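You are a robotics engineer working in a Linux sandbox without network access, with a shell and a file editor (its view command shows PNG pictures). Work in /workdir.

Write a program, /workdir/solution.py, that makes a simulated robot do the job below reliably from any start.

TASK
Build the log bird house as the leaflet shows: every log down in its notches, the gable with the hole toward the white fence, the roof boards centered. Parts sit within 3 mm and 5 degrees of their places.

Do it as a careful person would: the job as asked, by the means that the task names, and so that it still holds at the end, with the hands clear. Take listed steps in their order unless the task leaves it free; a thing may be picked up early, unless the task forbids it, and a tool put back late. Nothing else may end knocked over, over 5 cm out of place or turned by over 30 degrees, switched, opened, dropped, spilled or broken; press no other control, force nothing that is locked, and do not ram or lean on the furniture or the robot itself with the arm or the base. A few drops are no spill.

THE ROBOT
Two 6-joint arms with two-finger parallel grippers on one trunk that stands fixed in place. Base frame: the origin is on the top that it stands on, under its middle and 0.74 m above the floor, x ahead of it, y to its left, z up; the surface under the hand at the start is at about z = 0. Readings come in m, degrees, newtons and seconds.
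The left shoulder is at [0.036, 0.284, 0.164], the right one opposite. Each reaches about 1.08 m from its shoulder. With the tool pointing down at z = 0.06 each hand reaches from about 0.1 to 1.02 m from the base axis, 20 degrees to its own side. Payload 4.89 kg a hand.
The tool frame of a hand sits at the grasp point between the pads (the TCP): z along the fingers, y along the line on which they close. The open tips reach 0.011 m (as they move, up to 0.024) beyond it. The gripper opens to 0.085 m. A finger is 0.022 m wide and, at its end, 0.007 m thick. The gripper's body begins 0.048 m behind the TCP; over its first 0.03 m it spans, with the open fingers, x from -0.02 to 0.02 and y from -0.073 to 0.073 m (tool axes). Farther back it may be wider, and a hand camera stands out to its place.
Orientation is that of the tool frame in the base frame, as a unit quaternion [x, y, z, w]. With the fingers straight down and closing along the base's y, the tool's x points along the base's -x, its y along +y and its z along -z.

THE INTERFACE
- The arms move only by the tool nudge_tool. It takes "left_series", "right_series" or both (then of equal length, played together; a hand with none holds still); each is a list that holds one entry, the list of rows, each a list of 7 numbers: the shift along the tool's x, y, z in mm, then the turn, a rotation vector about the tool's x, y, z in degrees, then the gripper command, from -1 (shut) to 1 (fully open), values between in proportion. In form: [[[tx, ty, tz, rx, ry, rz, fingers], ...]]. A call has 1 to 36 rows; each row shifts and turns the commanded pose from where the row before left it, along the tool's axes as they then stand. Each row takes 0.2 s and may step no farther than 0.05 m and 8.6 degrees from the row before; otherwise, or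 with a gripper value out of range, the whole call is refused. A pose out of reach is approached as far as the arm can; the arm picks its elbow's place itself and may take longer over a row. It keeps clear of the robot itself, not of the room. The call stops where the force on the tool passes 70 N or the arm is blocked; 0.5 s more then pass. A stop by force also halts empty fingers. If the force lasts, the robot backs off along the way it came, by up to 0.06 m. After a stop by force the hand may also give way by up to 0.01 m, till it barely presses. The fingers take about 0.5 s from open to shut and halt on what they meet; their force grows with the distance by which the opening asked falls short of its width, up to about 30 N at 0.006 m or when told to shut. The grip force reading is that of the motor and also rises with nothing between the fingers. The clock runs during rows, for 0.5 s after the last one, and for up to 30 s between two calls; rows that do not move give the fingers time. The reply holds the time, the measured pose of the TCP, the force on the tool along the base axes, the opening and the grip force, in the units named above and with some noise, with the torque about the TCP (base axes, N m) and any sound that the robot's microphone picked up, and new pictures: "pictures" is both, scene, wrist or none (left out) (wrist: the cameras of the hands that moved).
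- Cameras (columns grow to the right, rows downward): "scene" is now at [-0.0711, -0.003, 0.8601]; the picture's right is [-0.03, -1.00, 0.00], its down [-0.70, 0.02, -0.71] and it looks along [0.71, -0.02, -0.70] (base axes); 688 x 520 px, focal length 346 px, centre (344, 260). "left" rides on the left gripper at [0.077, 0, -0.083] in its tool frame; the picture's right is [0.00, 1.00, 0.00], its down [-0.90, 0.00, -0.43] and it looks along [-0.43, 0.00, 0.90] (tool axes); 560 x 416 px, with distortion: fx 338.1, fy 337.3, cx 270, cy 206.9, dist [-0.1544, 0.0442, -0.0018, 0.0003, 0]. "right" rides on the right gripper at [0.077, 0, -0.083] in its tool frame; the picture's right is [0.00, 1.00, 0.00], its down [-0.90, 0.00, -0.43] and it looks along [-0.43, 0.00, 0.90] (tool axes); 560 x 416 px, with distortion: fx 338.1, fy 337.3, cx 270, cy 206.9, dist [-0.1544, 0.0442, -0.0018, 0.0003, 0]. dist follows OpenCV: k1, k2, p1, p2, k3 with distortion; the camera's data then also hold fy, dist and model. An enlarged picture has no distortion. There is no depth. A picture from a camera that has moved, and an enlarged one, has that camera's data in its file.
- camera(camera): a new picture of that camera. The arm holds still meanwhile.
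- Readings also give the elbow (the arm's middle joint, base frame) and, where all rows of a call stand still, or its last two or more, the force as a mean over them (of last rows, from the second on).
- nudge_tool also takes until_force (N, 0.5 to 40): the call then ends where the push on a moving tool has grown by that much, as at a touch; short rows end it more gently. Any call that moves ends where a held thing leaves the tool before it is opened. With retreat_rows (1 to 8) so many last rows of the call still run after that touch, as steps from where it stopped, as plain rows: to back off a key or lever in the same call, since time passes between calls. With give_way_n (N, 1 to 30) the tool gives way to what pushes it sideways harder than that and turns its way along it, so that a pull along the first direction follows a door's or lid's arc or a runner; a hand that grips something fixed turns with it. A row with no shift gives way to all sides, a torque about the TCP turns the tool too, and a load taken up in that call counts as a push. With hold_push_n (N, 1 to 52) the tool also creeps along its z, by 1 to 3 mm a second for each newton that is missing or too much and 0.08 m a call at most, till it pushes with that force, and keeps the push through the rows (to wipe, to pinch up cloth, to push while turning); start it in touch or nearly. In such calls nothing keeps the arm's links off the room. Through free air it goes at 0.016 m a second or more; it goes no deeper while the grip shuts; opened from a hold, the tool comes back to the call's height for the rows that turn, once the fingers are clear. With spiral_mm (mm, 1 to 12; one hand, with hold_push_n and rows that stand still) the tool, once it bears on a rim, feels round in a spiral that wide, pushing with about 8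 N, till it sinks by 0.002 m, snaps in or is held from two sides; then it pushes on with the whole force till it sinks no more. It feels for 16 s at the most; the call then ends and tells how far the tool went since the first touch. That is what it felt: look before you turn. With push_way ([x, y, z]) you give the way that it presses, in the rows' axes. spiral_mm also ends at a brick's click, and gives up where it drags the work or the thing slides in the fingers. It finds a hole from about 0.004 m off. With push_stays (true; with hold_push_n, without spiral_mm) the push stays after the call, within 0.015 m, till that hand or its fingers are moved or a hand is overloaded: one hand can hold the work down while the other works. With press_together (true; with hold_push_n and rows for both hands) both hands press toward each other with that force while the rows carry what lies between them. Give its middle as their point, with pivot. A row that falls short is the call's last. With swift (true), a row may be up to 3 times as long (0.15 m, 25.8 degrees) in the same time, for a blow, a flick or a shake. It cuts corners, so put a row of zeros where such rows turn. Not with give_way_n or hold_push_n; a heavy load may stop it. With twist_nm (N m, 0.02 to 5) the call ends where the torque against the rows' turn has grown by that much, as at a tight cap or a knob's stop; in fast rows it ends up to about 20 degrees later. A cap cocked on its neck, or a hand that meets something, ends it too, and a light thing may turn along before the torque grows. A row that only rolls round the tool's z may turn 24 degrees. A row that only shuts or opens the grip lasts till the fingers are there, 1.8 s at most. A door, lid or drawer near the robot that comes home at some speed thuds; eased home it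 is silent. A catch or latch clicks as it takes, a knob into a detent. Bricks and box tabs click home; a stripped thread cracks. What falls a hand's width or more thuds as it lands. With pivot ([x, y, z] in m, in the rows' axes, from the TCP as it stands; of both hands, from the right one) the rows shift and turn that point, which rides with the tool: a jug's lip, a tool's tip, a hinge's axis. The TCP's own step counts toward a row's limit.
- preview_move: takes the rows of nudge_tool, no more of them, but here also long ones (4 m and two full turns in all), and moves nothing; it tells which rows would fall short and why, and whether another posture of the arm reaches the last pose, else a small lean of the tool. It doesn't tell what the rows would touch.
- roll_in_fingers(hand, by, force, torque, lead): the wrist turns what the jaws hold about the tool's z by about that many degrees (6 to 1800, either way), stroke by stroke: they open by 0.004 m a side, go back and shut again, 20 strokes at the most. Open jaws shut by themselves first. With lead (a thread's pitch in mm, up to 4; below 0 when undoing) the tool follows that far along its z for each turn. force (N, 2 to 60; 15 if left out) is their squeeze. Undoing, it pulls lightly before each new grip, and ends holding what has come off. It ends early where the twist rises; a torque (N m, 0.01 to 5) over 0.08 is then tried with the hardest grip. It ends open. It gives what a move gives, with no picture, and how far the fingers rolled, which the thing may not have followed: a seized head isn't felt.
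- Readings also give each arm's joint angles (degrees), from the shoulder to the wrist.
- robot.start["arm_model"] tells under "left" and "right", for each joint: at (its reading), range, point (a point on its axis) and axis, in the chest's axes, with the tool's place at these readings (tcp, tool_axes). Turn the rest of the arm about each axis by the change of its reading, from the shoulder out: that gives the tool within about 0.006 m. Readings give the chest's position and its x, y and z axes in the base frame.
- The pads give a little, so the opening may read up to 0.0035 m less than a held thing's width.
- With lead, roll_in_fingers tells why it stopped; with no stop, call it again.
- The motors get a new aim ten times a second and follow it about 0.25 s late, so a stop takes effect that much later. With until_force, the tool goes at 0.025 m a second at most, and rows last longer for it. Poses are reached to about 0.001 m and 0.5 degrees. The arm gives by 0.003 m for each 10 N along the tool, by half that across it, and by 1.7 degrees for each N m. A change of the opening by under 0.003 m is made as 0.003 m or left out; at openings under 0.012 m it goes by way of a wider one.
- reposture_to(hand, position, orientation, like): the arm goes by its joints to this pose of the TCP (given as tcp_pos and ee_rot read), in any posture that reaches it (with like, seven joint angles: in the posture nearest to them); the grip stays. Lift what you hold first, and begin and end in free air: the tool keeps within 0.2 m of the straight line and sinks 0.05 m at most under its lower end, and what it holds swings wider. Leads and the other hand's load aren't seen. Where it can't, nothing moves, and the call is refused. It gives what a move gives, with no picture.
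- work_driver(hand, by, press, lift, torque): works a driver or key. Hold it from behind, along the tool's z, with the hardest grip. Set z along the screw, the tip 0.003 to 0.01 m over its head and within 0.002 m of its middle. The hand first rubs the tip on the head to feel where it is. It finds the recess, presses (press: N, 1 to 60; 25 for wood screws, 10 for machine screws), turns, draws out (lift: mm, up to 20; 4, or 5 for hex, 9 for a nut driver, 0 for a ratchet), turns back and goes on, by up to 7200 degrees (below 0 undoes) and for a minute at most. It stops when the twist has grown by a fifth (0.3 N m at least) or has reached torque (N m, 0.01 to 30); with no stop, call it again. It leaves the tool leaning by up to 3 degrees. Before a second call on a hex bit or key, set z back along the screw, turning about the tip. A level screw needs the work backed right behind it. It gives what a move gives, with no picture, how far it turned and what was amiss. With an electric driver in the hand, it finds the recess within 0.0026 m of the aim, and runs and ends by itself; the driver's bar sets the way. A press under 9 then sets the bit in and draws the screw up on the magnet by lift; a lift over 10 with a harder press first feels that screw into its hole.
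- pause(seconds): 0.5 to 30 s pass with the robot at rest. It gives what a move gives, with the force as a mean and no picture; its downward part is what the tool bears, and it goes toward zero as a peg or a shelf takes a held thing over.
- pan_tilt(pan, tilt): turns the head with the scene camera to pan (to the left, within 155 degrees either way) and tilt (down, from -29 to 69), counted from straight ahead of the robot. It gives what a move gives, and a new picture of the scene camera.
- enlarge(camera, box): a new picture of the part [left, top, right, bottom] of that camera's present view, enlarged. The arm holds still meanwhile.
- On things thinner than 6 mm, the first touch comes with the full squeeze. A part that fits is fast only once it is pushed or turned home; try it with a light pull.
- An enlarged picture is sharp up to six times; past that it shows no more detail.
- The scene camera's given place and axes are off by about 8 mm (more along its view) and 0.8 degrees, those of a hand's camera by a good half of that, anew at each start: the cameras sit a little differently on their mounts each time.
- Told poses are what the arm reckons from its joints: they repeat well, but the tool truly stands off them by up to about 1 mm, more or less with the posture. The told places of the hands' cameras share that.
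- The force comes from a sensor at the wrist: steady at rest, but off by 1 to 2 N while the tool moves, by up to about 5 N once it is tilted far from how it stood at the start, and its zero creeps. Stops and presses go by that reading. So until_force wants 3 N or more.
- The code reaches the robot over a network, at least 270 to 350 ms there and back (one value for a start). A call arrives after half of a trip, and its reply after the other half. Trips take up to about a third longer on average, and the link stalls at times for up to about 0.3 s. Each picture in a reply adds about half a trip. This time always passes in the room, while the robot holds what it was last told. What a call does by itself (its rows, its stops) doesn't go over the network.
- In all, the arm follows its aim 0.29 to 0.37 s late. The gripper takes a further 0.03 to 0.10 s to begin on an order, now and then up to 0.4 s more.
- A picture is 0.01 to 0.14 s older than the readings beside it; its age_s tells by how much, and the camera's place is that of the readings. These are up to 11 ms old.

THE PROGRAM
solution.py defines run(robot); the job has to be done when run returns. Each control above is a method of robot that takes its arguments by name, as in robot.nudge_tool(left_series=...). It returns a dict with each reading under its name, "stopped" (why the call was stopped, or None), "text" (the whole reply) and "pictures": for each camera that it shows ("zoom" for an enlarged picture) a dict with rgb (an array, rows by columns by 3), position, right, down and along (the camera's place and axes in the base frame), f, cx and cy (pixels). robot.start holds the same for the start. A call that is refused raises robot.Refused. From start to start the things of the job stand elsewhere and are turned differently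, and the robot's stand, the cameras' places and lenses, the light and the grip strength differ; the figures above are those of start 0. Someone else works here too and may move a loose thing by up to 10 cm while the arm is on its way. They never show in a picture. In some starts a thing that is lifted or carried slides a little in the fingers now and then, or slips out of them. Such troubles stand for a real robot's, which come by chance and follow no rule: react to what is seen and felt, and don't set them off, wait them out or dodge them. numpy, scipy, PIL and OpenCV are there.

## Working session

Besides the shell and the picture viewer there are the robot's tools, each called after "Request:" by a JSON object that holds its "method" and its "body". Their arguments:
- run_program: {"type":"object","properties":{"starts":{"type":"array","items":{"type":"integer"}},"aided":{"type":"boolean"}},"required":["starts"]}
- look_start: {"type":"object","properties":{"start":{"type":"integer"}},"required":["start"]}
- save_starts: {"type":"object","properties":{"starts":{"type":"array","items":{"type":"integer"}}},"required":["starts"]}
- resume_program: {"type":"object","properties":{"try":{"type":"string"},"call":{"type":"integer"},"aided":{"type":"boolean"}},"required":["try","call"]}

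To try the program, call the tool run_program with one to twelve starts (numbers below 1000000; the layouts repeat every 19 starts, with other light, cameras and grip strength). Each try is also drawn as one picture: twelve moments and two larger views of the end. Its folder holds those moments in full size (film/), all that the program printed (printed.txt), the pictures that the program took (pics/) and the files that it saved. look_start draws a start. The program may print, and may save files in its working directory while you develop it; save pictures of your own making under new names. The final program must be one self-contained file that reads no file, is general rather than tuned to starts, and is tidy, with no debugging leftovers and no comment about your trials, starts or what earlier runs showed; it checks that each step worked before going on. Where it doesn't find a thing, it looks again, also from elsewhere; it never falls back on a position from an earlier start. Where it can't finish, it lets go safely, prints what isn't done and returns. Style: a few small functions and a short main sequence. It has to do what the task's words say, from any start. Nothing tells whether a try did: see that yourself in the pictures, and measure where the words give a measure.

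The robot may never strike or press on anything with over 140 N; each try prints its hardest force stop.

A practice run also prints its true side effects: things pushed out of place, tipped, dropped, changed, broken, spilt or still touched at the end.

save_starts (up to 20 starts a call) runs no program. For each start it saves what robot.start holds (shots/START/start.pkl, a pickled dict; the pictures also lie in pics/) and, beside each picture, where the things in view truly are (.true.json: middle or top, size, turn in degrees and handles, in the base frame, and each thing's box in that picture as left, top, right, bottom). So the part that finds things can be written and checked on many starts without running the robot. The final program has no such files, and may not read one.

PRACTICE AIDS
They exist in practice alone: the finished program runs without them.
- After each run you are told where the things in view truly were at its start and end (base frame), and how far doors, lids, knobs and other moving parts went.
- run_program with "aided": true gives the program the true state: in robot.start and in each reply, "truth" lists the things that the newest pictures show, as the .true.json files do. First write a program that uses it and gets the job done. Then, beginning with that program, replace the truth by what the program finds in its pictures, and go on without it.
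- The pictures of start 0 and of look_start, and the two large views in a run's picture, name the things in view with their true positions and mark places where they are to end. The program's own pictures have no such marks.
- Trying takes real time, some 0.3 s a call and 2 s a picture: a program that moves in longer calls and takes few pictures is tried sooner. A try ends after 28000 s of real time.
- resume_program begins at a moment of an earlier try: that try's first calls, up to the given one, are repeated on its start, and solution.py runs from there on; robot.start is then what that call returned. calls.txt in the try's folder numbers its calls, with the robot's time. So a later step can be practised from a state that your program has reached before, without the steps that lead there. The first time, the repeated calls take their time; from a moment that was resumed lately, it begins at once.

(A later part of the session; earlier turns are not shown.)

```bash
cd /workdir && cat src/f_find.py; 
```

```text
# ---------------------------------------------------------------- finding things on the table

CELL = 3 * MM
CELLS = np.stack(np.meshgrid(np.arange(0.38, 1.12, CELL), np.arange(-0.85, 0.85, CELL), [0], indexing='ij'), -1)[:, :, 0]


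def tints(rgb):
    """How surely colours are those of bare wood and of green paint, from -1 to 1."""
    r, g, b = np.moveaxis(np.log(rgb + 8), -1, 0)
    return {'wood': ((r - b - 0.02) / 0.12).clip(-1, 1), 'green': ((g - (r + b) / 2 - 0.15) / 0.08).clip(-1, 1)}


def table_maps(views, known, height):
    """The tints at a height above the table, seen from above; zero where no view shows it."""
    points = CELLS + UP * height
    known = [(shape.crate, pose) for shape, pose in known]
    maps, count = {'wood': 0, 'green': 0}, 1e-6
    for view in views:
        seen = view.shows(points, known)
        count = count + seen
        for name, tint in tints(view.colours(view.project(points))).items():
            maps[name] = maps[name] + tint * seen
    return {name: (total / count).astype(np.float32) for name, total in maps.items()}


def rectangles(tint, length, width):
    """Poses on the table where a rectangle of that size stands out from a map, the clearest first."""
    reach = int(np.hypot(length, width) / 2 / CELL) + 4
    around = np.stack(np.meshgrid(*[np.arange(-reach, reach + 1) * CELL] * 2, [0], indexing='ij'), -1)[:, :, 0]
    yaws, scores = np.arange(-90, 90, 4), []
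    for yaw in yaws:
        x, y, _ = np.moveaxis(abs(apply(turn('z', -yaw), around)), -1, 0)
        inside = (x < length / 2) & (y < width / 2 - 2 * MM)
        flanks = (x < length / 2) & (abs(y - width / 2 - 6 * MM) < 3.5 * MM)
        scores.append(cv2.filter2D(tint, -1, 0.6 * inside / inside.sum() - 0.4 * flanks / flanks.sum()))
    best, yaw = np.max(scores, 0), yaws[np.argmax(scores, 0)]
    while best.max() > 0.4:
        cell = np.unravel_index(best.argmax(), best.shape)
        pose = shift(*CELLS[cell]) @ turn('z', yaw[cell])
        yield pose
        x, y, _ = np.moveaxis(abs(apply(inv(pose), CELLS)), -1, 0)
        best[(x < 0.6 * length) & (y < 0.7 * width)] = 0


def views_showing(views, pose, count, others=()):
    """The few views that show the most of what lies around a pose, from nearest."""
    points = apply(pose, block((-70, 0, 70), (-10, 10), (25,)))
    worth = [view.shows(points, others).sum() / np.linalg.norm(view.pose[:3, 3] - pose[:3, 3]) for view in views]
    return [views[i] for i in np.argsort(worth)[::-1][:count] if worth[i] > 0]


def find_floor(views):
    """The floor's frame, as well as cameras that aren't set yet tell it."""
    for middle in itertools.islice(rectangles(table_maps(views, [], 20 * MM)['wood'], 0.235, 0.18), 3):
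        near = views_showing(views, middle, 3)
        frames = [middle @ turn('z', yaw) @ shift(-17.5 * MM) for yaw in (0, 180)]
        fits = max(([Fit([view], FLOOR, frame, (20, 20, 8, 1, 1, 4)) for view in near] for frame in frames),
                   key=lambda fits: sum(fit.support for fit in fits))
        best = max(fits, key=lambda fit: fit.support)
        if best.match > 0.5:
            return level(best.pose)
    return None


def find_stand(views, x, yaw):
    """The fit of a leaflet stand that stands about x ahead."""
    guesses = [shift(x, y) @ turn('z', yaw + off) for y in np.arange(-0.24, 0.25, 0.06) for off in (-8, 0, 8)]
    fits = [Fit([view], STAND, guess, (35, 35, 4, 0.5, 0.5, 5)) for guess in guesses for view in views]
    best = sorted(fits, key=lambda fit: -fit.support)[:4]
    return max((Fit(views, STAND, level(fit.pose), (12, 12, 2, 0.3, 0.3, 2)) for fit in best), key=lambda fit: fit.support)


def find_rail(views):
    fits = [Fit(views, RAIL_TOP, shift(0, y), (0.1, 30, 5, 0.5, 0.3, 0.5)) for y in np.arange(-0.8, -0.5, 0.05)]
    return max(fits, key=lambda fit: fit.support)


def stands_out(fit, tint):
    """Whether a fitted outline has the tint within it, and less of it around."""
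    inside, outside = (np.concatenate([tints(o.view.colours(o.pixels[None] + o.normals * step))[tint][0] for o in fit.outlines
                                       if len(o.points)]).mean() for step in (-4, 4))
    return inside > 0.4 and inside - outside > 0.4


def fit_part(views, kind, guess, spread, others):
    """The fit of a part. A round one may be rolled, which the fit's pose leaves out."""
    fits = []
    for roll in kind.rolls:
        fits.append(Fit(views, [(kind.shape, turn('x', roll))], guess, spread, others))
        if fits[-1].match > 0.75:
            break
    return max(fits, key=lambda fit: fit.support)


def identify(views, spot, tint, known):
    """The part that explains a bar at a spot best, and its fit."""
    near, fits = views_showing(views, spot, 3, known), []
    for kind in (kind for kind in KINDS if kind.tint == tint):
        for rest in kind.rests:
            guess, spread = spot @ shift(0, -11 * MM * rest[1, 2]) @ rest, np.abs(rest[:3, :3].T) @ [(22, 0.5), (7, 0.5), (2, 4)]
            fits.append((fit_part(near, kind, guess, spread.T.ravel(), known), kind, rest))
    fit, kind, rest = max(fits, key=lambda option: option[0].support)
    return Part(kind, level(fit.pose @ inv(rest)) @ rest, fit.match), fit


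def find_parts(views, known):
    """The parts that lie loose in the views, apart from the known bodies."""
    found, maps = [], table_maps(views, known, 12 * MM)
    for tint, width in (('wood', 0.022), ('green', 0.038)):
        for spot in itertools.islice(rectangles(maps[tint], 0.16, width), 30):
            part, fit = identify(views, spot, tint, known)
            if fit.match > 0.45 and stands_out(fit, tint):
                found.append((fit.support, part))
    parts = []
    for _, part in sorted(found, key=lambda pair: -pair[0]):
        if not part.runs_into(known + [other.body for other in parts]):
            parts.append(part)
    return parts


def ring_contrast(view, gable):
    """How clearly a view shows the rim of a hole on a gable's face."""
    face = np.sign(apply(inv(gable), view.pose[:3, 3])[1])
    around = np.linspace(0, 2 * np.pi, 24, endpoint=False)
    rings = np.array([[(r * np.cos(a), 10 * face, 27.6 + r * np.sin(a)) for a in around] for r in (9, 15)]) * MM
    inner, outer = np.log(view.colours(view.project(apply(gable, rings))) + 15)
    return np.median(np.linalg.norm(inner - outer, axis=1))


# ---------------------------------------------------------------- finding a part that has fallen onto other things

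def resting_poses(kind, spot, known):
    """Batches of the poses in which a part can come to rest around a spot, on the table or on the known bodies."""
    step, reach, margin = 4 * MM, 40, 25
    offsets, count = np.arange(-reach - margin, reach + margin) * step, 2 * reach
    cells = np.stack(np.meshgrid(spot[0] + offsets, spot[1] + offsets, [0], indexing='ij'), -1)[:, :, 0]
    heights = 1000 * np.max([shape.cover(apply(inv(pose), cells), apply(inv(pose), 1000 * UP)) for shape, pose in known], 0)
    points = kind.shape.edges[:, 0]
    centred = shift(*-points.mean(0))
    points = points[np.unique((points / (8 * MM)).round(), axis=0, return_index=True)[1]]
    pitches, rolls = range(-55, 56, 5), [0] if kind.is_round else range(-48, 49, 12)
    for rest in (shift(*-rest[:3, 3]) @ rest @ centred for rest in kind.rests):
        underside = points[apply(rest, points)[:, 2] < 0]
        tilts = np.array([turn('y', pitch) @ turn('x', roll) @ rest for pitch in pitches for roll in rolls])
        for turns in (turn('z', yaw) @ tilts for yaw in range(0, 180, 4)):
            lifts = np.zeros((len(turns), count, count), np.float32)
            for lift, under in zip(lifts, apply_each(turns, underside)):
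                for (i, j), z in zip((under[:, :2] / step + margin + 0.5).astype(int).tolist(), under[:, 2].tolist()):
                    np.maximum(lift, heights[i:i + count, j:j + count] - z, out=lift)
            lowest = minimum_filter(lifts.reshape(len(pitches), len(rolls), -1), (3, 3, 1)).reshape(lifts.shape)
            k, i, j = np.nonzero(lifts == lowest)
            poses = turns[k]
            poses[:, :3, 3] += cells[i + margin, j + margin] + np.outer(lifts[k, i, j], UP)
            yield rest, poses


def edge_cells(view, points, ends):
    """The direction (one of eight), row and column of short edges in a picture."""
    pixels = view.project(points)
    across, down = np.moveaxis(view.project(ends) - pixels, -1, 0)
    columns, rows = np.moveaxis(pixels.round().astype(int).clip(0, np.array(view.rgb.shape[1::-1]) - 1), -1, 0)
    return (np.arctan2(down, across) * 8 / np.pi).round().astype(int) % 8, rows, columns


def new_edges(view, known):
    """For each of eight directions, how clearly a picture shows edges that aren't those of the known bodies."""
    down, across = np.gradient(view.rgb @ TONES, axis=(0, 1))
    contrast = np.array([np.linalg.norm(down * np.cos(a) - across * np.sin(a), axis=-1) for a in np.arange(8) * np.pi / 8])
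    contrast = (contrast - np.roll(contrast, 4, 0)).clip(0) / (cv2.blur(view.rgb.mean(-1), (7, 7)) + 25)
    edges, old = edges_of(known), np.zeros(contrast.shape, bool)
    edges = edges[view.shows(edges[:, 0], known)]
    old[edge_cells(view, edges[:, 0], edges[:, 0] + edges[:, 1] * MM)] = True
    contrast[maximum_filter(old, (3, 5, 5), mode='wrap')] = 0
    return maximum_filter(contrast / (contrast + 2 * FAINT), (1, 5, 5))


def stray_guesses(views, kind, spot, known):
    """The resting poses that lay a part's upper edges on the most new edges, the best first."""
    maps, scored = [new_edges(view, known) for view in views], []
    for rest, poses in resting_poses(kind, spot, known):
        tint = np.mean([tints(view.colours(view.project(apply_each(poses, kind.spine[::2])).transpose(1, 0, 2)))[kind.tint] for view in views], (0, 1))
        poses, upward = poses[tint > 0.5], kind.shape.edges[:, 2:] @ rest[2, :3]
        rim = kind.shape.edges[(upward.max(1) > 0.1) & (upward.min(1) < 0.1)][::5]
        points, ends = apply_each(poses, rim[:, 0]), apply_each(poses, rim[:, 0] + rim[:, 1] * MM)
        scored.append((sum(edges[edge_cells(view, points, ends)].mean(1) for view, edges in zip(views, maps)), poses))
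    scores, poses = (np.concatenate(column) for column in zip(*scored))
    while scores.max(initial=0) > 0:
        best = poses[scores.argmax()]
        print('      guess %.2f' % (scores.max() / len(views)), untwist(best) / STEP_UNITS)  #D
        yield best
        scores[(np.linalg.norm(poses[:, :3, 3] - best[:3, 3], axis=1) < 0.012) & (abs(poses[:, :3, 0] @ best[:3, 0]) > 0.99)] = 0


def find_stray(views, kind, spot, known):
    """The best fit of a part that lies anyhow around a spot; None if nothing there has its colour."""
    guesses = itertools.islice(stray_guesses(views, kind, spot, known), 12)
    fits = [fit_part(views, kind, guess, (10, 5, 5, 8, 4, 4), known) for guess in guesses]
    print('      fits', [(round(fit.support), round(float(fit.match), 2)) for fit in fits])  #D
    return max(fits, key=lambda fit: fit.support, default=None)
```

```bash
cd /workdir && cat src/g_bench.py
```

```text
# ---------------------------------------------------------------- the bench: what stands where, and looking at it

LANES, PARKED = ((0.125, 0), (0.54, 180)), (0.125, 0.22)
LEAFLET_LANE = [(Shape([block((345, 540), (-450, 450), (0, 50))]), shift())]
SWEEPS = [np.array([(x, y * side, 0) for side in (1, -1) for x, y in spots]) for spots in (
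    ((0.68, 0.14), (0.92, 0.12), (0.88, 0.42), (0.62, 0.42)), ((0.6, 0.05), (0.8, 0.27), (0.97, 0.25), (0.75, 0.55), (0.5, 0.5)))]
UNSEEN = [(Shape([block((350, 1200), (-700, 700), (0, 70))]), shift())]
AIMS = np.array([pointing(0, 0, 0, *angles) for angles in itertools.product(range(-180, 180, 30), range(-45, 46, 15), range(-45, 46, 15))])


class Bench:
    """The arms, and the things around them as they were last seen."""

    def __init__(self, robot):
        self.left, self.right = self.arms = [Arm(robot, side) for side in SIDES]
        self.floor = None
        self.stands, self.homes, self.rail, self.loose, self.built = [], [], [], [], []

    def house(self):
        """The bodies of the floor and of what is built on it, in the floor's frame."""
        return FLOOR + [(place.kind.shape, place.pose) for place in self.built]

    def fixtures(self, stands=None):
        stands = self.stands if stands is None else stands
        return [body for stand in stands for body in moved(stand, STAND)] + ([] if self.floor is None else moved(self.floor, self.house()))

    def bodies(self, but=(), stands=None):
        return self.fixtures(stands) + [part.body for part in self.loose if part not in but]

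    def open_places(self):
        return [place for step in STEPS for place in step if place not in self.built]

    def missing(self):
        return [kind for kind in KINDS if sum(part.kind is kind for part in self.loose) < sum(place.kind is kind for place in self.open_places())]

    def boxes(self, arm, but=(), extra=(), stands=None):
        """All that an arm has to keep clear of: as it is now or, for a plan with these stands, with the other arm at rest."""
        other = self.other(arm)
        return boxes_of(TABLE + self.rail + self.bodies(but, stands) + list(extra)) + other.boxes(other.pose if stands is None else other.rest)

    def other(self, arm):
        return self.right if arm is self.left else self.left

    def travel(self, arm, goal, extra=()):
        if max(gap(arm.pose, goal) / np.array([MM, 0.3])) > 1:
            stops = arm.route(goal, self.boxes(arm, extra=extra))
            why = arm.follow(*stops) if stops else 'no free way'
            if why or gap(arm.measured, goal)[0] > 0.015:
                raise Trouble(f'the {arm.side} arm did not get through ({why})')

    def take_turn(self, arm):
        """Gets the other arm out of the way."""
        other = self.other(arm)
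        self.travel(other, other.rest)

    def view_of(self, arm, point, distance, wish=None, toward=None, aside=0):
        """A list with a view of a point from about that far, if there is room: the tool turned as wished, or the sight toward."""
        self.take_turn(arm)
        sight = (LENS @ turn('x', 10) @ turn('y', aside))[:3, 2]
        stretches = np.repeat([1, 1.2, 1.45, 1.8], len(AIMS))
        poses = np.tile(AIMS, (4, 1, 1))
        rays = poses[:, :3, :3] @ sight
        poses[:, :3, 3] = point - rays * (distance * stretches)[:, None] - poses[:, :3, :3] @ LENS[:3, 3]
        turns = Rotation.from_matrix(poses[:, :3, :3] @ (arm.pose if wish is None else wish)[:3, :3].T).magnitude()
        costs = (turns / ((150 if wish is None else 30) * DEG)) ** 2 + (np.log(stretches) / 0.2) ** 2
        if wish is None:
            costs += (np.arccos((rays @ unit(toward)).clip(-1, 1)) / (15 * DEG)) ** 2
        boxes = self.boxes(arm, extra=UNSEEN)
        for batch in np.array_split(np.argsort(costs), 12):
            for pose in poses[batch[arm.room(poses[batch], boxes) > 0.015][:4]]:
                if arm.route(pose, boxes):
                    arm.asked = 0
                    self.travel(arm, pose, UNSEEN)
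                    view = arm.look()
                    view.screens += [(arm.part.kind.shape.crate, arm.pose @ arm.hold)] if arm.part else []
                    return [view]
        return []

    def view_from_above(self, spot, distance):
        return self.view_of(self.nearer(spot), spot, distance, toward=-UP)

    def views_around(self, spot):
        ways = np.array([(-0.2, -0.35, -1), (0.4, 0, -1), (-0.2, 0.35, -1)])
        return [view for way in ways for view in self.view_of(self.nearer(spot - 0.3 * way), spot, 0.33, toward=way)]

    def high_views(self, x, y, z, yaw, tilt):
        """A view by each hand from a pose that is above anything on the table."""
        views = []
        for arm in self.arms:
            s, arm.asked = SIDES[arm.side], 0
            arm.follow(shift(z=max(0, z - arm.pose[2, 3])) @ arm.pose, pointing(x, y * s, z, yaw * s, tilt))
            views.append(arm.look())
            arm.follow(arm.rest)
        return views

    def find_stands(self):
        for arm in self.arms if self.stands else ():
            self.travel(arm, arm.rest)
        views = self.high_views(0.36, 0.23, 0.45, -90, -5)
        fits = [Fit(views, STAND, stand, (12, 12, 2, 0.3, 0.3, 3)) for stand in self.stands]
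        print('stands', [(xyyaw(f.pose), round(f.match, 2)) for f in fits])  #D
        if not fits or min(fit.match for fit in fits) < 0.45:
            fits = [find_stand(views, x, yaw) for x, yaw in ((self.stands[0][0, 3] if fits else 0.075, 0), (0.555, 180))]
            print('stands anew', [(xyyaw(f.pose), round(f.match, 2)) for f in fits])  #D
        self.stands = [level(fit.pose) for fit in fits]

    def find_floor(self):
        views = []
        for pose in ((0.68, 0.12, 0.38, 0, 5), (0.73, 0.2, 0.36, -90, 10), (0.6, 0.26, 0.42, 0, 0)):
            views += self.high_views(*pose)
            self.floor = find_floor(views)
            if self.floor is not None:
                return
        raise Trouble('the floor of the bird house is not found')

    def set_cameras(self):
        """Works out from views of the floor how each camera sits on its hand, and how the arms' reckonings differ."""
        wishes = ((0, 0, 0.42, 22), (60, 30, 0.33, -12), (120, 0, 0.27, 0), (0, -15, 0.42, -22), (-60, 30, 0.33, 12), (-120, 0, 0.27, 0))
        places = []
        for arm in self.arms:
            middle = apply(self.floor, np.array([0.0175, 0, 0.02]))
            views = [view for yaw, tilt, far, aside in wishes for view in self.view_of(arm, middle, far, pointing(0, 0, 0, yaw, tilt), aside=aside)]
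            arm.mount, self.floor = calibrate(views, self.floor)
            places.append(self.floor[:3, 3].copy())
            print(arm.side, 'mount', untwist(arm.mount) / np.repeat([MM, DEG], 3), xyyaw(self.floor))  #D
        if np.linalg.norm(places[0] - places[1]) > 6 * MM:
            raise Trouble('the two hands see the floor in different places')
        self.floor[:3, 3] = np.mean(places, 0)
        for arm, place in zip(self.arms, places):
            arm.offset = arm.offset + self.floor[:3, 3] - place

    def find_house(self):
        """Looks where the house stands now, as someone may have moved it. Returns the views."""
        views, fits = self.views_around(apply(self.floor, UP * 0.05)), []
        for x, y in itertools.product((0, -0.035, 0.035, -0.07, 0.07, -0.105, 0.105), repeat=2):
            fits.append(Fit(views, self.house(), level(self.floor) @ shift(x, y), (20, 20, 0.7, 0.15, 0.15, 5)))
            if fits[-1].match > 0.6:
                break
        fit = max(fits, key=lambda fit: fit.support)
        print('house again', len(views), len(fits), '%.2f' % fit.match, xyyaw(fit.pose))  #D
        if fit.match < 0.4:
            raise Trouble('the house is not found')
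        self.floor = level(fit.pose)
        return views

    def check_seat(self, views, place):
        """Counts a place as filled if the views show its part in it, and tells whether they do."""
        self.built = [other for other in self.built if other is not place]
        near, far = (Fit(views, [(place.kind.shape, shift())], self.floor @ place.pose, spread, self.bodies())
                     for spread in ((1.2, 1.2, 0.4, 0.3, 0.2, 0.7), (8, 8, 8, 3, 6, 3)))
        fit = far if far.support > near.support + 8 * len(views) else near
        print('    seated %.2f' % fit.match, untwist(inv(self.floor @ place.pose) @ fit.pose) / STEP_UNITS, '%.0f %.0f' % (near.support, far.support))  #D
        note('seated', views[0], [fit])  #D
        if fit.match > 0.4 and place.holds(inv(self.floor) @ fit.pose):
            self.built.append(place)
        return place in self.built

    def nearer(self, point):
        return self.left if point[1] > 0 else self.right

    def find_loose(self, views, sure):
        """Notes the parts that lie on the table in the views; new ones have to match surely."""
        if not self.rail:
            rail = find_rail(views)
            self.rail = moved(shift(0, rail.pose[1, 3]), RAIL) if rail.match > 0.4 else []
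            print('rail', xyyaw(rail.pose), rail.match)  #D
        known, first = self.fixtures() + self.rail + [part.body for part in self.loose if part.perched], len(views)

        def shown(part):
            return any(view.shows(part.spine + UP * 0.02, known).all() for view in views)

        def familiar(part):
            return any(old.matches(part) for old in self.loose)

        found = find_parts(views, known)
        for part in found:
            if not shown(part) and not familiar(part):
                views = views + self.view_from_above(part.pose[:3, 3], 0.35)
        found = find_parts(views, known) if len(views) > first else found
        print('loose', len(views), ' | '.join('%s %s %.2f%s' % (p.kind.name[0], xyyaw(p.pose).round(), p.match, '*' * (not familiar(p))) for p in found if shown(p)))  #D
        found = [part for part in found if shown(part) and (part.match > sure or familiar(part))]
        for part, old in itertools.product(found, self.loose):
            if old.matches(part):
                part.ring, part.penalty, part.tried = old.ring, old.penalty, old.tried
        self.loose = found + [old for old in self.loose if old.perched or not (shown(old) or old.runs_into([part.body for part in found]))]

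    def search(self, spot):
        """Notes what lies around a spot: on the table, on other things, or fallen right into its place."""
        views = self.views_around(spot * (1, 1, 0) + UP * 0.03)
        self.find_loose(views, 0.7)
        for kind in self.missing():
            keep('stray', views, kind, spot, self)  #D
            fit = find_stray(views, kind, spot, self.bodies() + self.rail)
            print('stray', kind.name, spot, len(views), *([] if fit is None else ['%.2f' % fit.match, untwist(fit.pose) / STEP_UNITS]))  #D
            [note('stray', view, [fit]) for view in views if fit]  #D
            if fit and fit.match > 0.55:
                filled = [place for place in self.open_places() if place.kind is kind and place.holds(inv(self.floor) @ fit.pose)]
                self.built += filled
                self.loose += [] if filled else [Part(kind, fit.pose, fit.match, perched=True)]

    def ring_of(self, gable):
        """How clearly a gable's face shows the rim of a hole."""
        middle = apply(gable.pose, np.array([0, 0, 0.03]))
        for arm in (self.nearer(middle), self.other(self.nearer(middle))):
            across = gable.pose[:3, 1] * np.sign(gable.pose[:3, 1] @ (middle - arm.rest[:3, 3]))
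            for view in self.view_of(arm, middle, 0.22, toward=across - 0.9 * UP):
                fit = Fit([view], [(GABLE, shift())], gable.pose, (6, 6, 1, 1, 0.5, 3), self.bodies([gable]))
                print('gable', xyyaw(fit.pose), fit.match, 'ring', ring_contrast(view, fit.pose))  #D
                if fit.match > 0.5:
                    return ring_contrast(view, fit.pose)
        raise Trouble('the face of a gable cannot be seen')

    def find_holes(self):
        gables = [part for part in self.loose if part.kind is GABLE_END]
        wanted = [place.hole for place in self.open_places() if place.kind is GABLE_END]
        for gable in gables if len(wanted) > 1 else ():
            gable.ring = gable.ring or self.ring_of(gable)
        for gable in gables if wanted else ():
            gable.hole = wanted[0] if len(wanted) == 1 else gable.ring > max([other.ring for other in gables if other is not gable] or [0.25])

    def take_stock(self, spots):
        """Searches the spots for loose parts and, while some are missing, the whole table: from above, then closely."""
        for spot in spots:
            self.search(spot)
        for sweep in SWEEPS:
            if self.missing():
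                self.find_loose([view for spot in sweep for view in self.view_from_above(spot, 0.45)], 0.45)
        for spot in [self.floor[:3, 3], *SWEEPS[0]]:
            if self.missing():
                self.search(spot)
        self.find_holes()

    def lane(self, index, start, goal):
        """The poses through which a stand is carried: set straight, then sideways."""
        x, yaw = LANES[index]
        stops = [start, *(shift(x, end[1, 3]) @ turn('z', yaw) for end in (start, goal)), goal]
        return [pose for a, b in zip(stops, stops[1:]) for pose in between(a, b, 0.014)]

    def parkings(self):
        """Poses for the stands: as they stand, and as far to either side as there is room."""
        around = boxes_of(self.rail + self.bodies(stands=[]))

        def farthest(index, way):
            (x, yaw), stand = LANES[index], self.stands[index]
            goals = (shift(x, y) @ turn('z', yaw) for y in np.linspace(way * PARKED[index], 0, 9))
            return next((goal for goal in goals if shape_clearance(
                STAND[1][0], np.array(self.lane(index, stand, goal)), around).min() > 5 * MM), stand)

        return [self.stands] + [[farthest(0, way), farthest(1, way)] for way in (1, -1)]

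    def carry_stand(self, index, goal):
        """Lifts a stand by the top edge of its card and sets it down at the goal."""
        start, options = self.stands[index], []
        for arm, yaw in itertools.product(self.arms, (90, -90)):
            grasp, rooms = STAND[0][1] @ shift(1.5 * MM, 0, 0.3) @ turn('z', yaw) @ DOWN, []
            for stand in self.lane(index, start, goal)[::4] + [goal]:
                stands = [stand if i == index else other for i, other in enumerate(self.stands)]
                tools = np.array([stand @ grasp, stand @ grasp @ shift(z=-0.05)])
                rooms.append(arm_clearance(arm.side, tools, self.boxes(arm, stands=stands)).min())
            options.append((min(rooms), arm, grasp))
        print('stand options', np.array([o[0] for o in options]) * 1000)  #D
        room, arm, grasp = max((option for option in options if not option[1].part), key=lambda option: option[0])
        if room < 0:
            raise Trouble('a stand is out of reach')
        self.take_turn(arm)
        arm.asked = 0.04
        self.travel(arm, start @ grasp @ shift(z=-0.05))
        if not arm.follow(start @ grasp, pace=0.3, until_force=6):
            arm.grip(0)
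            lift, lane = shift(z=0.012), self.lane(index, start, goal)
            if MM < arm.width < 6 * MM and not arm.play([lift @ stand @ grasp for stand in [start, start, *lane, goal]]):
                arm.follow(goal @ grasp, pace=0.15)
                self.stands[index] = goal
        arm.grip(0.04)
        arm.follow(arm.pose @ shift(z=-0.05), pace=0.5)

    def park(self, goals):
        """Moves the stands; the far one makes way first, and the near one comes home first."""
        for _ in range(4):
            wrong = [i for i, goal in enumerate(goals) if max(gap(self.stands[i], goal) / np.array([0.015, 4])) > 1]
            if not wrong:
                return
            for index in wrong if goals is self.homes else wrong[::-1]:
                self.carry_stand(index, goals[index])
                if self.stands[index] is not goals[index]:
                    break
            self.find_stands()
        raise Trouble('the stands do not go where they should')
```

```bash
cd /workdir && cat src/h_choose.py src/j_main.py
```

```text
# ---------------------------------------------------------------- choosing what to do next

TAKE_SPARE, TAKE_RISE = 10, 0.065
PUT_SPARE, PUT_RISE = 5, 0.028
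MEET_SPARE, MEET_RISE = 14, 0.045
PARKING, DETOUR = 5, 14
PRESSES = np.array([pointing(0, 0, 0, yaw, tilt) @ shift(11 * MM, 0, -fingertip(0)) for yaw in range(-180, 180, 15) for tilt in (10, 20, 30, 40, 50)])


def put_costs(bench, arm, place, grasps, stands):
    """How cramped each grasp is at a place, for each of the part's turns."""
    costs = np.full((len(place.kind.turns), len(grasps)), np.inf)
    frames, upright = bench.floor @ place.release @ place.kind.turns, grasps.way[:, 2] > 0.98
    boxes = bench.boxes(arm, [part for part in bench.loose if part.perched], stands=stands)
    costs[:, upright] = cramp(arm.side, frames[:, None], grasps[upright], boxes, PUT_SPARE, PUT_RISE)
    return costs


def prospects(bench, arm, place, stands):
    """The cost of each grasp for a place: to put the part in with it, or to take a detour to a better grasp."""
    grasps = place.kind.grasps
    return np.minimum(put_costs(bench, arm, place, grasps, stands).min(0) + grasps.cost, DETOUR + 0.3 * grasps.cost)


def choose_grasp(bench, offers):
    """The cost and the best among offers of (costs of the grasps, the stands' parking, arm, part).

    The best is given as the parking, the arm, the part, its frame in the fingers, and the grasp.
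    """
    bound, choice = np.inf, None
    for costs, stands, arm, part in sorted(offers, key=lambda offer: offer[0].min()):
        kind, count = part.kind, len(costs)
        angles = (0, -8, 8, -15, 15) if kind.is_round else (0,)
        leans = np.array([flip @ turn('x', angle) for angle in angles for flip in kind.turns])
        frames, boxes = part.pose @ leans, bench.boxes(arm, [part], stands=stands)
        costs = costs + np.repeat(np.abs(angles) / 2, len(kind.turns))[:, None]
        tools = frames[:, None] @ kind.grasps.tool
        for missed in part.tried:
            costs += 8 * (np.linalg.norm((tools - missed)[..., :3, 2:] * (0.08, 1), axis=(2, 3)) < 0.018)
        costs[tools[..., 2, 2] > -0.45] = np.inf
        bound, best = cheapest(costs.ravel(), lambda i: cramp(
            arm.side, frames[i // count], kind.grasps[i % count], boxes, TAKE_SPARE, TAKE_RISE), bound)
        if best is not None:
            choice = stands, arm, part, leans[best // count], kind.grasps[best % count]
    return bound, choice


def choose_part(bench, places):
    """The easiest start on one of the places. Parts that lie on other things go first."""
    offers = []
    for arm, stands in itertools.product(bench.arms, bench.parkings()):
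        later = {place: prospects(bench, arm, place, stands) + PARKING * (stands is not bench.stands) for place in places}
        for part in bench.loose:
            fitting = [later[place] for place in places if part.fits(place)]
            if fitting:
                offers.append((np.min(fitting, 0) + part.penalty - 40 * part.perched, stands, arm, part))
    cost, choice = choose_grasp(bench, offers)
    print('  cost %.1f' % (cost - choice[2].penalty) if choice else '  none', 'park' * bool(choice and choice[0] is not bench.stands))  #D
    return choice


def next_part(bench, places):
    parts = [part for part in bench.loose if any(map(part.fits, places))]
    if not parts:
        raise Trouble(f'no {places[0].kind.name} is found')
    return min(parts, key=lambda part: part.penalty)


def choose_drag(bench, part):
    """The parking, the arm, the tool's pose on an end of a part, and the shift that takes it into reach and clear of the rest."""
    shape, corners, options = part.kind.shape, part.kind.corners, []
    others = boxes_of(bench.rail + bench.bodies([part], bench.stands + bench.homes) + LEAFLET_LANE)
    for end, heading, length in itertools.product((1, -1), range(-90, 91, 15), (0.04, 0.08, 0.12, 0.16, 0.2)):
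        point = apply(part.pose, np.array([0.8 * end * corners[:, 0].max(), 0, (corners[:, 2].max() + corners[:, 2].min()) / 2]))
        around = apply(part.pose, shape.edges[:, 0])
        point[2] = around[np.linalg.norm((around - point)[:, :2], axis=1) < 0.032, 2].max()
        way = (level(part.pose) @ turn('z', heading))[:3, 0] * end * length
        rooms = shape_clearance(shape, np.array([shift(*way * share) @ part.pose for share in np.linspace(0, 1, 11)]), others)
        if rooms.min() > min(3 * MM, rooms[0] - MM) and rooms[-1] > 3 * MM:
            far = np.hypot(*(abs(point + way) - (0.06, 0.42, 0))[:2]) + point[0] + way[0]
            options.append((max(far, 1.55) + 0.2 * length - 4 * min(rooms[-1], 0.025), point, shift(*way)))
    for _, point, move in sorted(options, key=lambda option: option[0]):
        touches = shift(*point) @ PRESSES
        for stands, arm in itertools.product(bench.parkings(), bench.arms):
            boxes = bench.boxes(arm, [part], stands=stands)
            room = np.min([np.minimum(arm_clearance(arm.side, poses, boxes), shape_clearance(fingers(0), poses, boxes))
                           for rise in (0, TAKE_RISE) for share in (0, 0.5, 1) for poses in [shift(*move[:3, 3] * share + UP * rise) @ touches]], 0)
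            if room.max() > 4 * MM:
                return stands, arm, touches[room.argmax()], move
    raise Trouble(f'the {part.kind.name} cannot be reached')


def any_grasp(bench, part, parking=PARKING):
    """The cost and the choice of the easiest way to take a part at all."""
    return choose_grasp(bench, [(part.kind.grasps.cost + parking * (stands is not bench.stands), stands, arm, part)
                                for arm, stands in itertools.product(bench.arms, bench.parkings())])


def hemmed_in(bench):
    """The parts next to the floor that will be hard to reach once the house stands, each with the cost of that."""
    later = copy.copy(bench)
    later.built, later.loose = bench.built + bench.open_places(), []
    near = [part for part in bench.loose if clearance(part.spine[None], boxes_of(moved(bench.floor, FLOOR)), 1) < 0.1]
    return [(part, any_grasp(later, part, 0)[0]) for part in near]


def held_grasp(arm):
    """The grasp that an arm has on its part, as a list of one."""
    tool = inv(arm.hold)
    return np.rec.array([(tool, unit(-tool[:3, 2] * (0, 1, 1)), round(arm.width / MM), 0)], GRASP)


def choose_place(bench, arm, places):
    """The place, the farther one if there is a choice, and the turn with which an arm can put its part in; or None."""
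    shoulder = np.array([0.06, 0.42 * SIDES[arm.side]])
    for place in sorted(filter(arm.part.fits, places), key=lambda place: -np.linalg.norm((bench.floor @ place.pose)[:2, 3] - shoulder)):
        costs = put_costs(bench, arm, place, held_grasp(arm), bench.stands)[:, 0]
        if np.isfinite(costs.min()):
            return place, place.kind.turns[costs.argmin()]
    return None


def meetings(left, right):
    """Frames for a part that the hands meet at, low ones first; left and right are the tools' poses on the part."""
    wrists = [apply(tool, -WRIST * UP) for tool in (left, right)]
    y = unit(wrists[0] - wrists[1])
    x = unit(np.cross(y, -left[:3, 2] - right[:3, 2]))
    middle = shift(*(left[:3, 3] + right[:3, 3]) / 2)
    middle[:3, :3] = np.column_stack([x, y, np.cross(x, y)])
    return [shift(x, 0, z) @ turn('y', tilt) @ inv(middle) for z in (0.12, 0.2, 0.3) for x in (0.62, 0.7) for tilt in (0, -25, 25)]


def choose_meeting(bench, giver, places):
    """The frame at which the other hand takes a part over, the part's turn in that hand, and its grasp."""
    taker, kind, held = bench.other(giver), giver.part.kind, inv(giver.hold)
    later = np.min([prospects(bench, taker, place, bench.stands) for place in places if giver.part.fits(place)], 0)
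    around = boxes_of(TABLE + bench.rail + bench.bodies())
    hand = hand_boxes(held, giver.width + MEET_SPARE * MM) + [capsule_box(*apply(held, np.outer((-0.125, -0.28), UP)), 0.04)]
    for index in np.argsort(np.tile(later, len(kind.turns)), kind='stable'):
        flip, grasp = kind.turns[index // len(later)], kind.grasps[index % len(later)]
        tools = np.array([flip @ grasp.tool @ shift(z=-back) for back in (0, MEET_RISE)])
        if grasp.way[2] < 0.98 or min(shape_clearance(shape, tools, hand).min() - need
                                      for shape, need in ((fingers(grasp.width + MEET_SPARE), 4 * MM), (PALM, 12 * MM))) < 0:
            continue
        for frame in meetings(*(held, tools[0])[::SIDES[giver.side]]):
            giving = frame @ np.array([held, held @ shift(z=-MEET_RISE)])
            if giver.room(giving, around).min() > 0.01 and taker.room(frame @ tools, around).min() > 0.01 and \
                    arm_clearance(taker.side, frame @ tools, arm_boxes(giver.side, giving[0], giver.width)).min() > 0:
                print('  meeting cost %.1f' % later[index % len(later)])  #D
                return frame, flip, grasp
    raise Trouble(f'the hands find no way to pass the {kind.name}')


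def choose_spot(bench, arm):
    """A frame on the bare table at which an arm can set its part down; best one from which it can go straight to its place."""
    kind, grasp = arm.part.kind, held_grasp(arm)
    rest = kind.rest(45 * round(np.arctan2(*grasp.way[0, 1:]) / (45 * DEG)))
    grid = itertools.product(np.arange(0.62, 0.92, 0.03), np.arange(-0.4, 0.41, 0.04), range(0, 360, 30))
    frames = np.array([shift(x, y) @ turn('z', yaw) @ rest for x, y, yaw in grid])
    costs = np.linalg.norm(frames[:, :2, 3] - arm.pose[:2, 3], axis=1) / 0.2 + frames[:, 0, 3] / 0.1
    things = boxes_of(bench.rail + bench.bodies(stands=bench.stands + bench.homes) + LEAFLET_LANE)
    things += [(back, half, 0.04) for back, half, _ in boxes_of(moved(bench.floor, FLOOR))]
    costs += np.where(shape_clearance(kind.shape, frames, things) > 0.025, 0, np.inf)
    place = next(filter(arm.part.fits, bench.open_places()))
    options = [(prospects(bench, taker, place, stands) + PARKING * (stands is not bench.stands), taker, stands)
               for taker, stands in itertools.product(bench.arms, bench.parkings())]
    later, taker, stands = min(options, key=lambda option: option[0].min())
    now, then = bench.boxes(arm, stands=bench.stands), bench.boxes(taker, stands=stands)

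    def further(batch):
        again = cramp(taker.side, frames[batch, None] @ kind.turns, kind.grasps[[later.argmin()]], then, TAKE_SPARE, TAKE_RISE)
        return cramp(arm.side, shift(z=5 * MM) @ frames[batch], grasp, now, TAKE_SPARE, TAKE_RISE) + again.min(1).clip(None, DETOUR)

    best = cheapest(costs, further)[1]
    if best is None:
        raise Trouble(f'there is no free spot for the {kind.name}')
    return frames[best]


# ---------------------------------------------------------------- the job

def survey(bench):
    bench.find_stands()
    bench.find_floor()
    bench.set_cameras()
    bench.find_stands()
    bench.homes = list(bench.stands)
    bench.take_stock([])
    dump(bench)  #D


def empty_hands(bench):
    """Sets down what the hands still hold, and returns the spots."""
    return [set_down(bench, arm) for arm in bench.arms if arm.part]


def recover(bench):
    """Looks the house and the table over after a mishap."""
    spots = [arm.pose[:3, 3] for arm in bench.arms if gap(arm.pose, arm.rest)[0] > 0.02 and not arm.part]
    views = bench.find_house()
    bench.take_stock(spots + empty_hands(bench))
    review(bench, views)


def clear_hands(bench):
    for arm in bench.arms:
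        bench.travel(arm, arm.rest)


def persist(bench, job, remedy):
    """Repeats a job while it has something left to do and the house keeps growing; a mishap calls for the remedy."""
    upset, tries = False, collections.Counter()
    while tries[len(bench.built)] < 12:
        tries[len(bench.built)] += 1
        try:
            if upset:
                remedy(bench)
            upset = False
            if not job(bench):
                return
        except Trouble as trouble:
            print(f'Looking again: {trouble}.')
            upset = True
    raise Trouble('too many tries have failed')


def build(bench):
    persist(bench, survey, clear_hands)
    persist(bench, clear_way, recover)
    persist(bench, fill, recover)


def let_go(bench):
    for arm in bench.arms:
        if arm.part:
            lay_down(arm, shift(z=-arm.pose[2, 3]) @ arm.pose)


def put_stands_back(bench):
    bench.park(bench.homes)


def run(robot):
    bench = Bench(robot)
    for stage in (build, empty_hands, let_go, put_stands_back, clear_hands):
        try:
            stage(bench)
        except (Trouble, robot.Refused) as trouble:
            print(f'Stopped: {trouble}.')
    missing = [place.name for place in bench.open_places()]
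    print('Not done: ' + ', '.join(missing) + '.' if missing else 'The bird house is built.')
```

```bash
cd /workdir && cat src/i_work.py; cat dev/hook.py dev/drops.py
```

```text
# ---------------------------------------------------------------- taking, passing and placing

ROLLED_WIDTHS = {0: 0.02, 45: 0.0224, 90: 0.0216, 135: 0.0224}
FEELING = [shift(x * MM, y * MM) for x, y in ((0, 0), (0, 0), (1.3, 0), (-1.3, 0), (0, 0.9), (0, -0.9))]


def close_on(arm, grasp, tool):
    """Moves the open fingers in and shuts them. Where they don't get the part, they go back."""
    start, opening = arm.pose, arm.asked
    blocked = arm.follow(tool, pace=0.3, until_force=6)
    if not blocked:
        arm.grip(0)
    print('    width %.1f' % (arm.width / MM), blocked)  #D
    if blocked or abs(arm.width - grasp.width * MM) > 3.5 * MM:
        arm.grip(opening)
        arm.follow(start, pace=0.5)
        raise Trouble(f'the {arm.side} hand missed its part')


def likely_holds(arm, pinch, fresh):
    """Guesses at the held part's pose about the pinch, each with its spread and a handicap.

    The part may have slid down or pivoted; in a fresh hold it may also be rolled, or held far along itself.
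    """
    kind, expected = arm.part.kind, inv(pinch) @ arm.pose @ arm.hold
    slides = np.arange((-7 if fresh else 3) * MM, max(4 * MM, -apply(expected, kind.corners)[:, 2].min()), 5 * MM)
    rolls = [roll for roll, width in ROLLED_WIDTHS.items() if abs(arm.width - width) < 1.3 * MM and fresh and kind.is_round]
    for along, roll in itertools.product(range(-72, 73, 18) if fresh else [0], rolls or [0]):
        pose = expected @ shift(along * MM) @ turn('x', roll)
        yield pose, (9, 1.5, 0.5, 0.1, 0.15, 1), abs(along) / 8
        for slide, pivot in itertools.product(slides, (0.15, 14)):
            yield shift(z=slide) @ pose, (9, 1.5, 2.5, 0.1, pivot, 1), abs(along) / 8 + 6 + pivot / 4


def see_hold(arm, fresh=False):
    """Measures how the part sits in the fingers, and returns the view."""
    view = arm.look()
    if not arm.part:
        raise Trouble(f'the part slipped out of the {arm.side} hand')
    kind = arm.part.kind
    tilt = np.arcsin(arm.hold[2, 0] * np.sign(arm.hold[0, 0])) / DEG
    pinch, options = arm.pose @ shift(z=fingertip(arm.width)) @ turn('y', -tilt), []
    for pose, spread, handicap in likely_holds(arm, pinch, fresh):
        fit = Fit([view], [(kind.shape, pose)], pinch, spread)
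        options.append((fit.support - handicap, fit, inv(arm.pose) @ fit.pose @ pose))
    _, fit, hold = max(options, key=lambda option: option[0])
    print('    held %.2f w %.1f' % (fit.match, arm.width / MM), untwist(inv(arm.hold) @ hold) / STEP_UNITS, np.sort([o[0] for o in options])[::-1][:4].round())  #D
    note('held', view, [fit])  #D
    if fit.match < 0.4:
        raise Trouble(f'the {kind.name} is not seen in the fingers as it should be')
    arm.hold = hold
    return view


def approach(bench, arm, part, tool):
    """Brings the tool to a pose that is given in a part's frame, and measures from there how the part lies."""
    part.penalty += 2
    bench.take_turn(arm)
    bench.travel(arm, part.pose @ tool)
    view = arm.look()
    spread = (8, 4, 2, 2, 1.5, 2) if part.perched else (22, 6, 0.5, 0.2, 0.1, 3)
    fit = fit_part([view], part.kind, part.pose, spread, bench.bodies([part]))
    print('    match %.2f' % fit.match, untwist(inv(part.pose) @ fit.pose) / STEP_UNITS)  #D
    note('take', view, [fit])  #D
    if fit.match < 0.5 or not (part.perched or stands_out(fit, part.kind.tint)):
        bench.loose.remove(part)
        raise Trouble(f'the {part.kind.name} is not where it was')
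    part.pose = fit.pose
    arm.follow(part.pose @ tool)


def take(bench, arm, part, lean, grasp):
    """Grips a part and lifts it."""
    print('  take', arm.side, part.kind.name, xyyaw(part.pose), descr(part.kind, grasp), 'lean %d' % np.degrees(np.arcsin(lean[2, 1])))  #D
    above = lean @ shift(*grasp.way * TAKE_RISE) @ grasp.tool
    arm.asked = (grasp.width + TAKE_SPARE) * MM
    approach(bench, arm, part, above)
    part.tried.append(part.pose @ lean @ grasp.tool)
    close_on(arm, grasp, part.tried[-1])
    bench.loose.remove(part)
    arm.part, arm.hold = part, inv(grasp.tool)
    arm.follow(shift(z=TAKE_RISE) @ arm.pose if part.perched else part.pose @ above, pace=0.5)
    see_hold(arm, fresh=True)


def drag(bench, part):
    """Presses the fingertips on a part that can't be gripped where it lies, and draws it nearer."""
    stands, arm, touch, move = choose_drag(bench, part)
    print('  drag', arm.side, part.kind.name, xyyaw(part.pose), move[:3, 3] / MM, touch[:3, 2])  #D
    bench.park(stands)
    rise, arm.asked = shift(z=TAKE_RISE), 0
    touch = inv(part.pose) @ touch
    approach(bench, arm, part, inv(part.pose) @ rise @ part.pose @ touch)
    arm.follow(shift(z=6 * MM) @ part.pose @ touch, pace=0.5)
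    if arm.follow(shift(z=-4 * MM) @ part.pose @ touch, pace=0.05, until_force=3):
        pressing = shift(z=-1.2 * MM) @ arm.pose
        print('    touch', (inv(part.pose @ touch) @ arm.pose)[:3, 3] / MM, arm.force)  #D
        arm.follow(pressing, move @ pressing, pace=0.3)
        print('    dragged', arm.force)  #D
    arm.follow(rise @ arm.pose, pace=0.5)
    bench.take_stock([part.pose[:3, 3] + move[:3, 3] / 2])


def hand_over(bench, giver, places):
    """Passes a part that is held on its side to the other hand, which takes it upright."""
    taker, kind = bench.other(giver), giver.part.kind
    frame, flip, grasp = choose_meeting(bench, giver, places)
    print('  hand over', giver.side, frame[:3, 3], descr(kind, grasp))  #D
    back = shift(z=-MEET_RISE)
    bench.take_turn(giver)
    bench.travel(giver, frame @ inv(giver.hold))
    see_hold(giver)
    tool = giver.pose @ giver.hold @ flip @ grasp.tool
    taker.asked = (grasp.width + MEET_SPARE) * MM
    bench.travel(taker, tool @ back)
    close_on(taker, grasp, tool)
    giver.grip(giver.width + MEET_SPARE * MM)
    taker.part, taker.hold, giver.part = giver.part, inv(grasp.tool), None
    giver.follow(giver.pose @ back, pace=0.5)
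    bench.take_turn(taker)
    see_hold(taker)
    return taker


def see_house(bench, view, others):
    """Measures where the house stands, as this view has it."""
    fit = Fit([view], bench.house(), level(bench.floor), (5, 5, 0.7, 0.15, 0.15, 2), others)
    print('    house %.2f' % fit.match, xyyaw(fit.pose), (untwist(inv(level(fit.pose)) @ fit.pose) / STEP_UNITS)[2:5])  #D
    note('house', view, [fit])  #D
    if fit.match < 0.35:
        raise Trouble('the house is not seen where it should be')
    bench.floor = fit.pose


def put(bench, arm, place, flip):
    """Lowers the held part into its place, by sight and then by touch, and lets go of it."""
    def tools(*heights):
        return [bench.floor @ place.above(height * MM) @ aside @ flip @ inv(arm.hold) for height in heights]

    print('  put', arm.side, place.name, (place.pose[:3, 3] / MM).round())  #D
    aside = shift()
    bench.take_turn(arm)
    bench.travel(arm, *tools(PUT_RISE / MM))
    for aside in FEELING:
        for _ in range(4):
            see_house(bench, see_hold(arm), [(place.kind.shape, arm.pose @ arm.hold)])
            if max(gap(arm.pose, *tools(16)) / np.array([2 * MM, 1])) < 1:
                break
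            arm.follow(*tools(16), pace=0.15)
        jammed = arm.play(tools(16, 16, *np.linspace(14.5, 2.5, 9)), until_force=4)
        print('    down', jammed, 'short %.1f' % (untwist(inv(bench.floor @ place.release) @ arm.measured @ arm.hold)[2] / MM), arm.force)  #D
        if not jammed:
            break
        arm.follow(*tools(16), pace=0.15)
    else:
        raise Trouble(f'the {place.name} does not go down')
    arm.play(tools(1.2, 0))
    print('    home short %.1f' % (untwist(inv(bench.floor @ place.release) @ arm.measured @ arm.hold)[2] / MM), arm.force)  #D
    arm.grip(arm.width + PUT_SPARE * MM)
    arm.part = None
    arm.follow(bench.floor @ place.release @ shift(z=PUT_RISE) @ flip @ inv(arm.hold), pace=0.3)
    view = arm.look()
    see_house(bench, view, [(place.kind.shape, bench.floor @ place.pose)])
    if not bench.check_seat([view], place):
        raise Trouble(f'the {place.name} does not sit in its place')


def lay_down(arm, tool):
    """Lowers the held part toward a pose of the tool till it touches, and lets go of it."""
    arm.follow(tool, pace=0.3, until_force=5)
    arm.grip(arm.width + TAKE_SPARE * MM)
    arm.part = None
    arm.follow(shift(z=TAKE_RISE) @ arm.pose, pace=0.5)


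def set_down(bench, arm):
    """Lays the held part on a free spot of the table, and returns that spot."""
    frame = choose_spot(bench, arm)
    print('  set down', xyyaw(frame))  #D
    bench.take_turn(arm)
    bench.travel(arm, shift(z=TAKE_RISE) @ frame @ inv(arm.hold))
    lay_down(arm, frame @ inv(arm.hold))
    return frame[:3, 3]


def clear_way(bench):
    """Marks the parts that the house will hem in to go first, or moves one that is needed too late. Tells whether it did."""
    for part, cost in hemmed_in(bench):
        print('  near', part.kind.name, xyyaw(part.pose), round(cost, 1))  #D
        part.penalty = -3 * min(cost, 10)
        if cost > 6 and not part.kind.is_round:
            choice = any_grasp(bench, part)[1]
            if choice:
                bench.park(choice[0])
                take(bench, *choice[1:])
                bench.take_stock([set_down(bench, choice[1])])
                return True
    return False


def review(bench, views):
    """Checks that the gables or the roof boards that were put on last still sit in their places."""
    topmost = [place for place in bench.built if place.kind is bench.built[-1].kind and not place.kind.is_round]
    shifted = [place.name for place in topmost if not bench.check_seat(views, place)]
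    if shifted:
        raise Trouble(f'the {shifted[0]} has left its place')


def fill(bench):
    """Brings a part to its place in the leaflet's next step, or to where it is easier to take. Tells whether there was one."""
    places = next(filter(None, ([place for place in step if place not in bench.built] for step in STEPS)), None)
    if not places:
        review(bench, bench.find_house())
        return False
    print(places[0].name, 'call', ROBOT._n)  #D
    dump(bench, 'state%d.pkl' % ROBOT._n)  #D
    choice = choose_part(bench, places)
    if choice is None:
        drag(bench, next_part(bench, places))
        return True
    stands, arm, *choice = choice
    bench.park(stands)
    take(bench, arm, *choice)
    if held_grasp(arm).way[0, 2] < 0.98:
        arm = hand_over(bench, arm, places)
    choice = choose_place(bench, arm, places)
    if choice:
        put(bench, arm, *choice)
    else:
        bench.take_stock([set_down(bench, arm)])
    return True


# ---------------------------------------------------------------- dev only
import pickle as _pickle


class _Recorder:
    def __init__(self, robot):
        self._robot, self.start, self.Refused = robot, robot.start, robot.Refused
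        self._file = open('log.pkl', 'wb')
        self._n = 0
        self._save('start', {}, robot.start)

    def _save(self, name, args, reply):
        slim = dict(reply)
        slim['pictures'] = {c: {k: v for k, v in p.items() if k != 'rgb'} for c, p in reply.get('pictures', {}).items()}
        _pickle.dump((name, args, slim), self._file)
        self._file.flush()

    def __getattr__(self, name):
        def call(**args):
            reply = getattr(self._robot, name)(**args)
            self._n += 1
            self._save(name, args, reply)
            text = reply.get('text', '')
            odd = [l for l in text.split('\n') if any(w in l for w in ('leant', 'stopped', 'thud', 'sound', 'short', 'heard'))]
            if odd:
                print('  [call %d t=%s] %s' % (self._n, reply.get('t'), ' | '.join(odd)))
            return reply
        return call


def xyyaw(p):
    return np.array([p[0, 3] * 1000, p[1, 3] * 1000, np.degrees(np.arctan2(p[1, 0], p[0, 0]))]).round(1)


def dump(bench, name='state.pkl', **more):
    _pickle.dump(dict(**more, floor=bench.floor, stands=bench.stands, homes=bench.homes, built=[(p.name, p.pose) for p in bench.built], rail=[p for _, p in bench.rail], mounts={a.side: a.mount for a in bench.arms}, offsets={a.side: a.offset for a in bench.arms}, arms={a.side: (a.pose, a.asked, a.bias) for a in bench.arms},
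                      loose=[(p.kind.name, p.pose, p.hole, p.ring, p.perched) for p in bench.loose]), open(name, 'wb'))


def descr(kind, grasp):
    G = grasp.tool
    z = G[:3, 2] @ grasp.way
    s = G[0, 3] + G[0, 2] * (-((G[:3, 3] - UP * (0.03 if kind is GABLE_END else 0)) @ grasp.way) / z)
    return '%+d/%+d%s' % (round(s * 1000), round(np.degrees(np.arcsin(-G[0, 2]))), '' if grasp.way[2] > 0.99 else '/r%d' % round(np.degrees(np.arctan2(-grasp.way[1], grasp.way[2]))))


_notes = itertools.count()


def note(name, view, fits):
    im = cv2.resize(view.rgb.clip(0, 255).astype(np.uint8), None, fx=2, fy=2, interpolation=cv2.INTER_CUBIC)
    for fit, good in zip(fits, ((0, 255, 255), (0, 255, 0), (255, 255, 0))):
        for o in fit.outlines:
            if o.view is view:
                for p, f, c in zip(o.pixels, *o.nearest_edges(1.2)):
                    q = (p + 0.5) * 2 - 0.5
                    cv2.circle(im, (int(q[0] * 16), int(q[1] * 16)), 20, good if abs(f) < 1 and c > 0.5 else (255, 0, 0), -1, cv2.LINE_AA, 4)
    cv2.imwrite('n%03d_%s.jpg' % (next(_notes), name), im[:, :, ::-1])


_look = Arm.look


def _tagged(self):
    view = _look(self)
    view.tag = (ROBOT._n, self.side, self.mount, self.offset, self.width)
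    return view


Arm.look = _tagged


def keep(name, views, kind, spot, bench):
    dump(bench, '%s%d_%s.pkl' % (name, ROBOT._n, kind.name.split()[0]), views=[v.tag for v in views], kind=kind.name, spot=spot)


_run = run
_print, _out = print, open('out.txt', 'w')


def print(*args):
    text = ' '.join(map(str, args))
    _out.write(text + '\n')
    _out.flush()
    if text[:1].isupper():
        _print(text[:200])


def run(robot):
    np.set_printoptions(precision=2, suppress=True, linewidth=170)
    global ROBOT
    ROBOT = _Recorder(robot)
    _run(ROBOT)


# dev only: lets go of parts on the way to their places, to practise the recovery
_put, _dropped, _chance = put, collections.Counter(), []


def put(bench, arm, place, flip):
    if not _chance:
        _chance.append(np.random.default_rng(int(abs(bench.homes[1][1, 3]) * 1e6)))
    rng = _chance[0]
    if _dropped[place] >= 1 or rng.random() > (0.3 if arm.part.kind.is_round else 0.6):
        return _put(bench, arm, place, flip)
    _dropped[place] += 1
    bench.take_turn(arm)
    stops = [arm.pose] + arm.route(bench.floor @ place.above(PUT_RISE) @ flip @ inv(arm.hold), bench.boxes(arm))
    rows = [pose for a, b in zip(stops, stops[1:]) for pose in arm.rows_to(a, b, 1)]
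    k = int(rng.uniform(0.3, 1.0) * len(rows))
    if k > 30:
        arm.play(rows[:k - 20])
        rows, k = rows[k - 20:], 20
    chain = [arm.pose] + (rows + rows[-1:] * 2)[:k + 2]
    opening = 2 * (arm.width + 0.012) / WIDE_OPEN - 1
    series = [[*map(float, untwist(inv(a) @ b) / STEP_UNITS), -1.0 if i < k else opening] for i, (a, b) in enumerate(zip(chain, chain[1:]))]
    print('  DROP', arm.part.kind.name, 'row', k, 'of', len(rows), (chain[k] @ arm.hold)[:3, 3] / MM, 'call', ROBOT._n)
    arm.read(arm.robot.nudge_tool(**{arm.side + '_series': [series]}, pictures='none'))
    arm.pose, arm.part = arm.measured, None
    arm.grip(0)
    raise Trouble('test drop')
```

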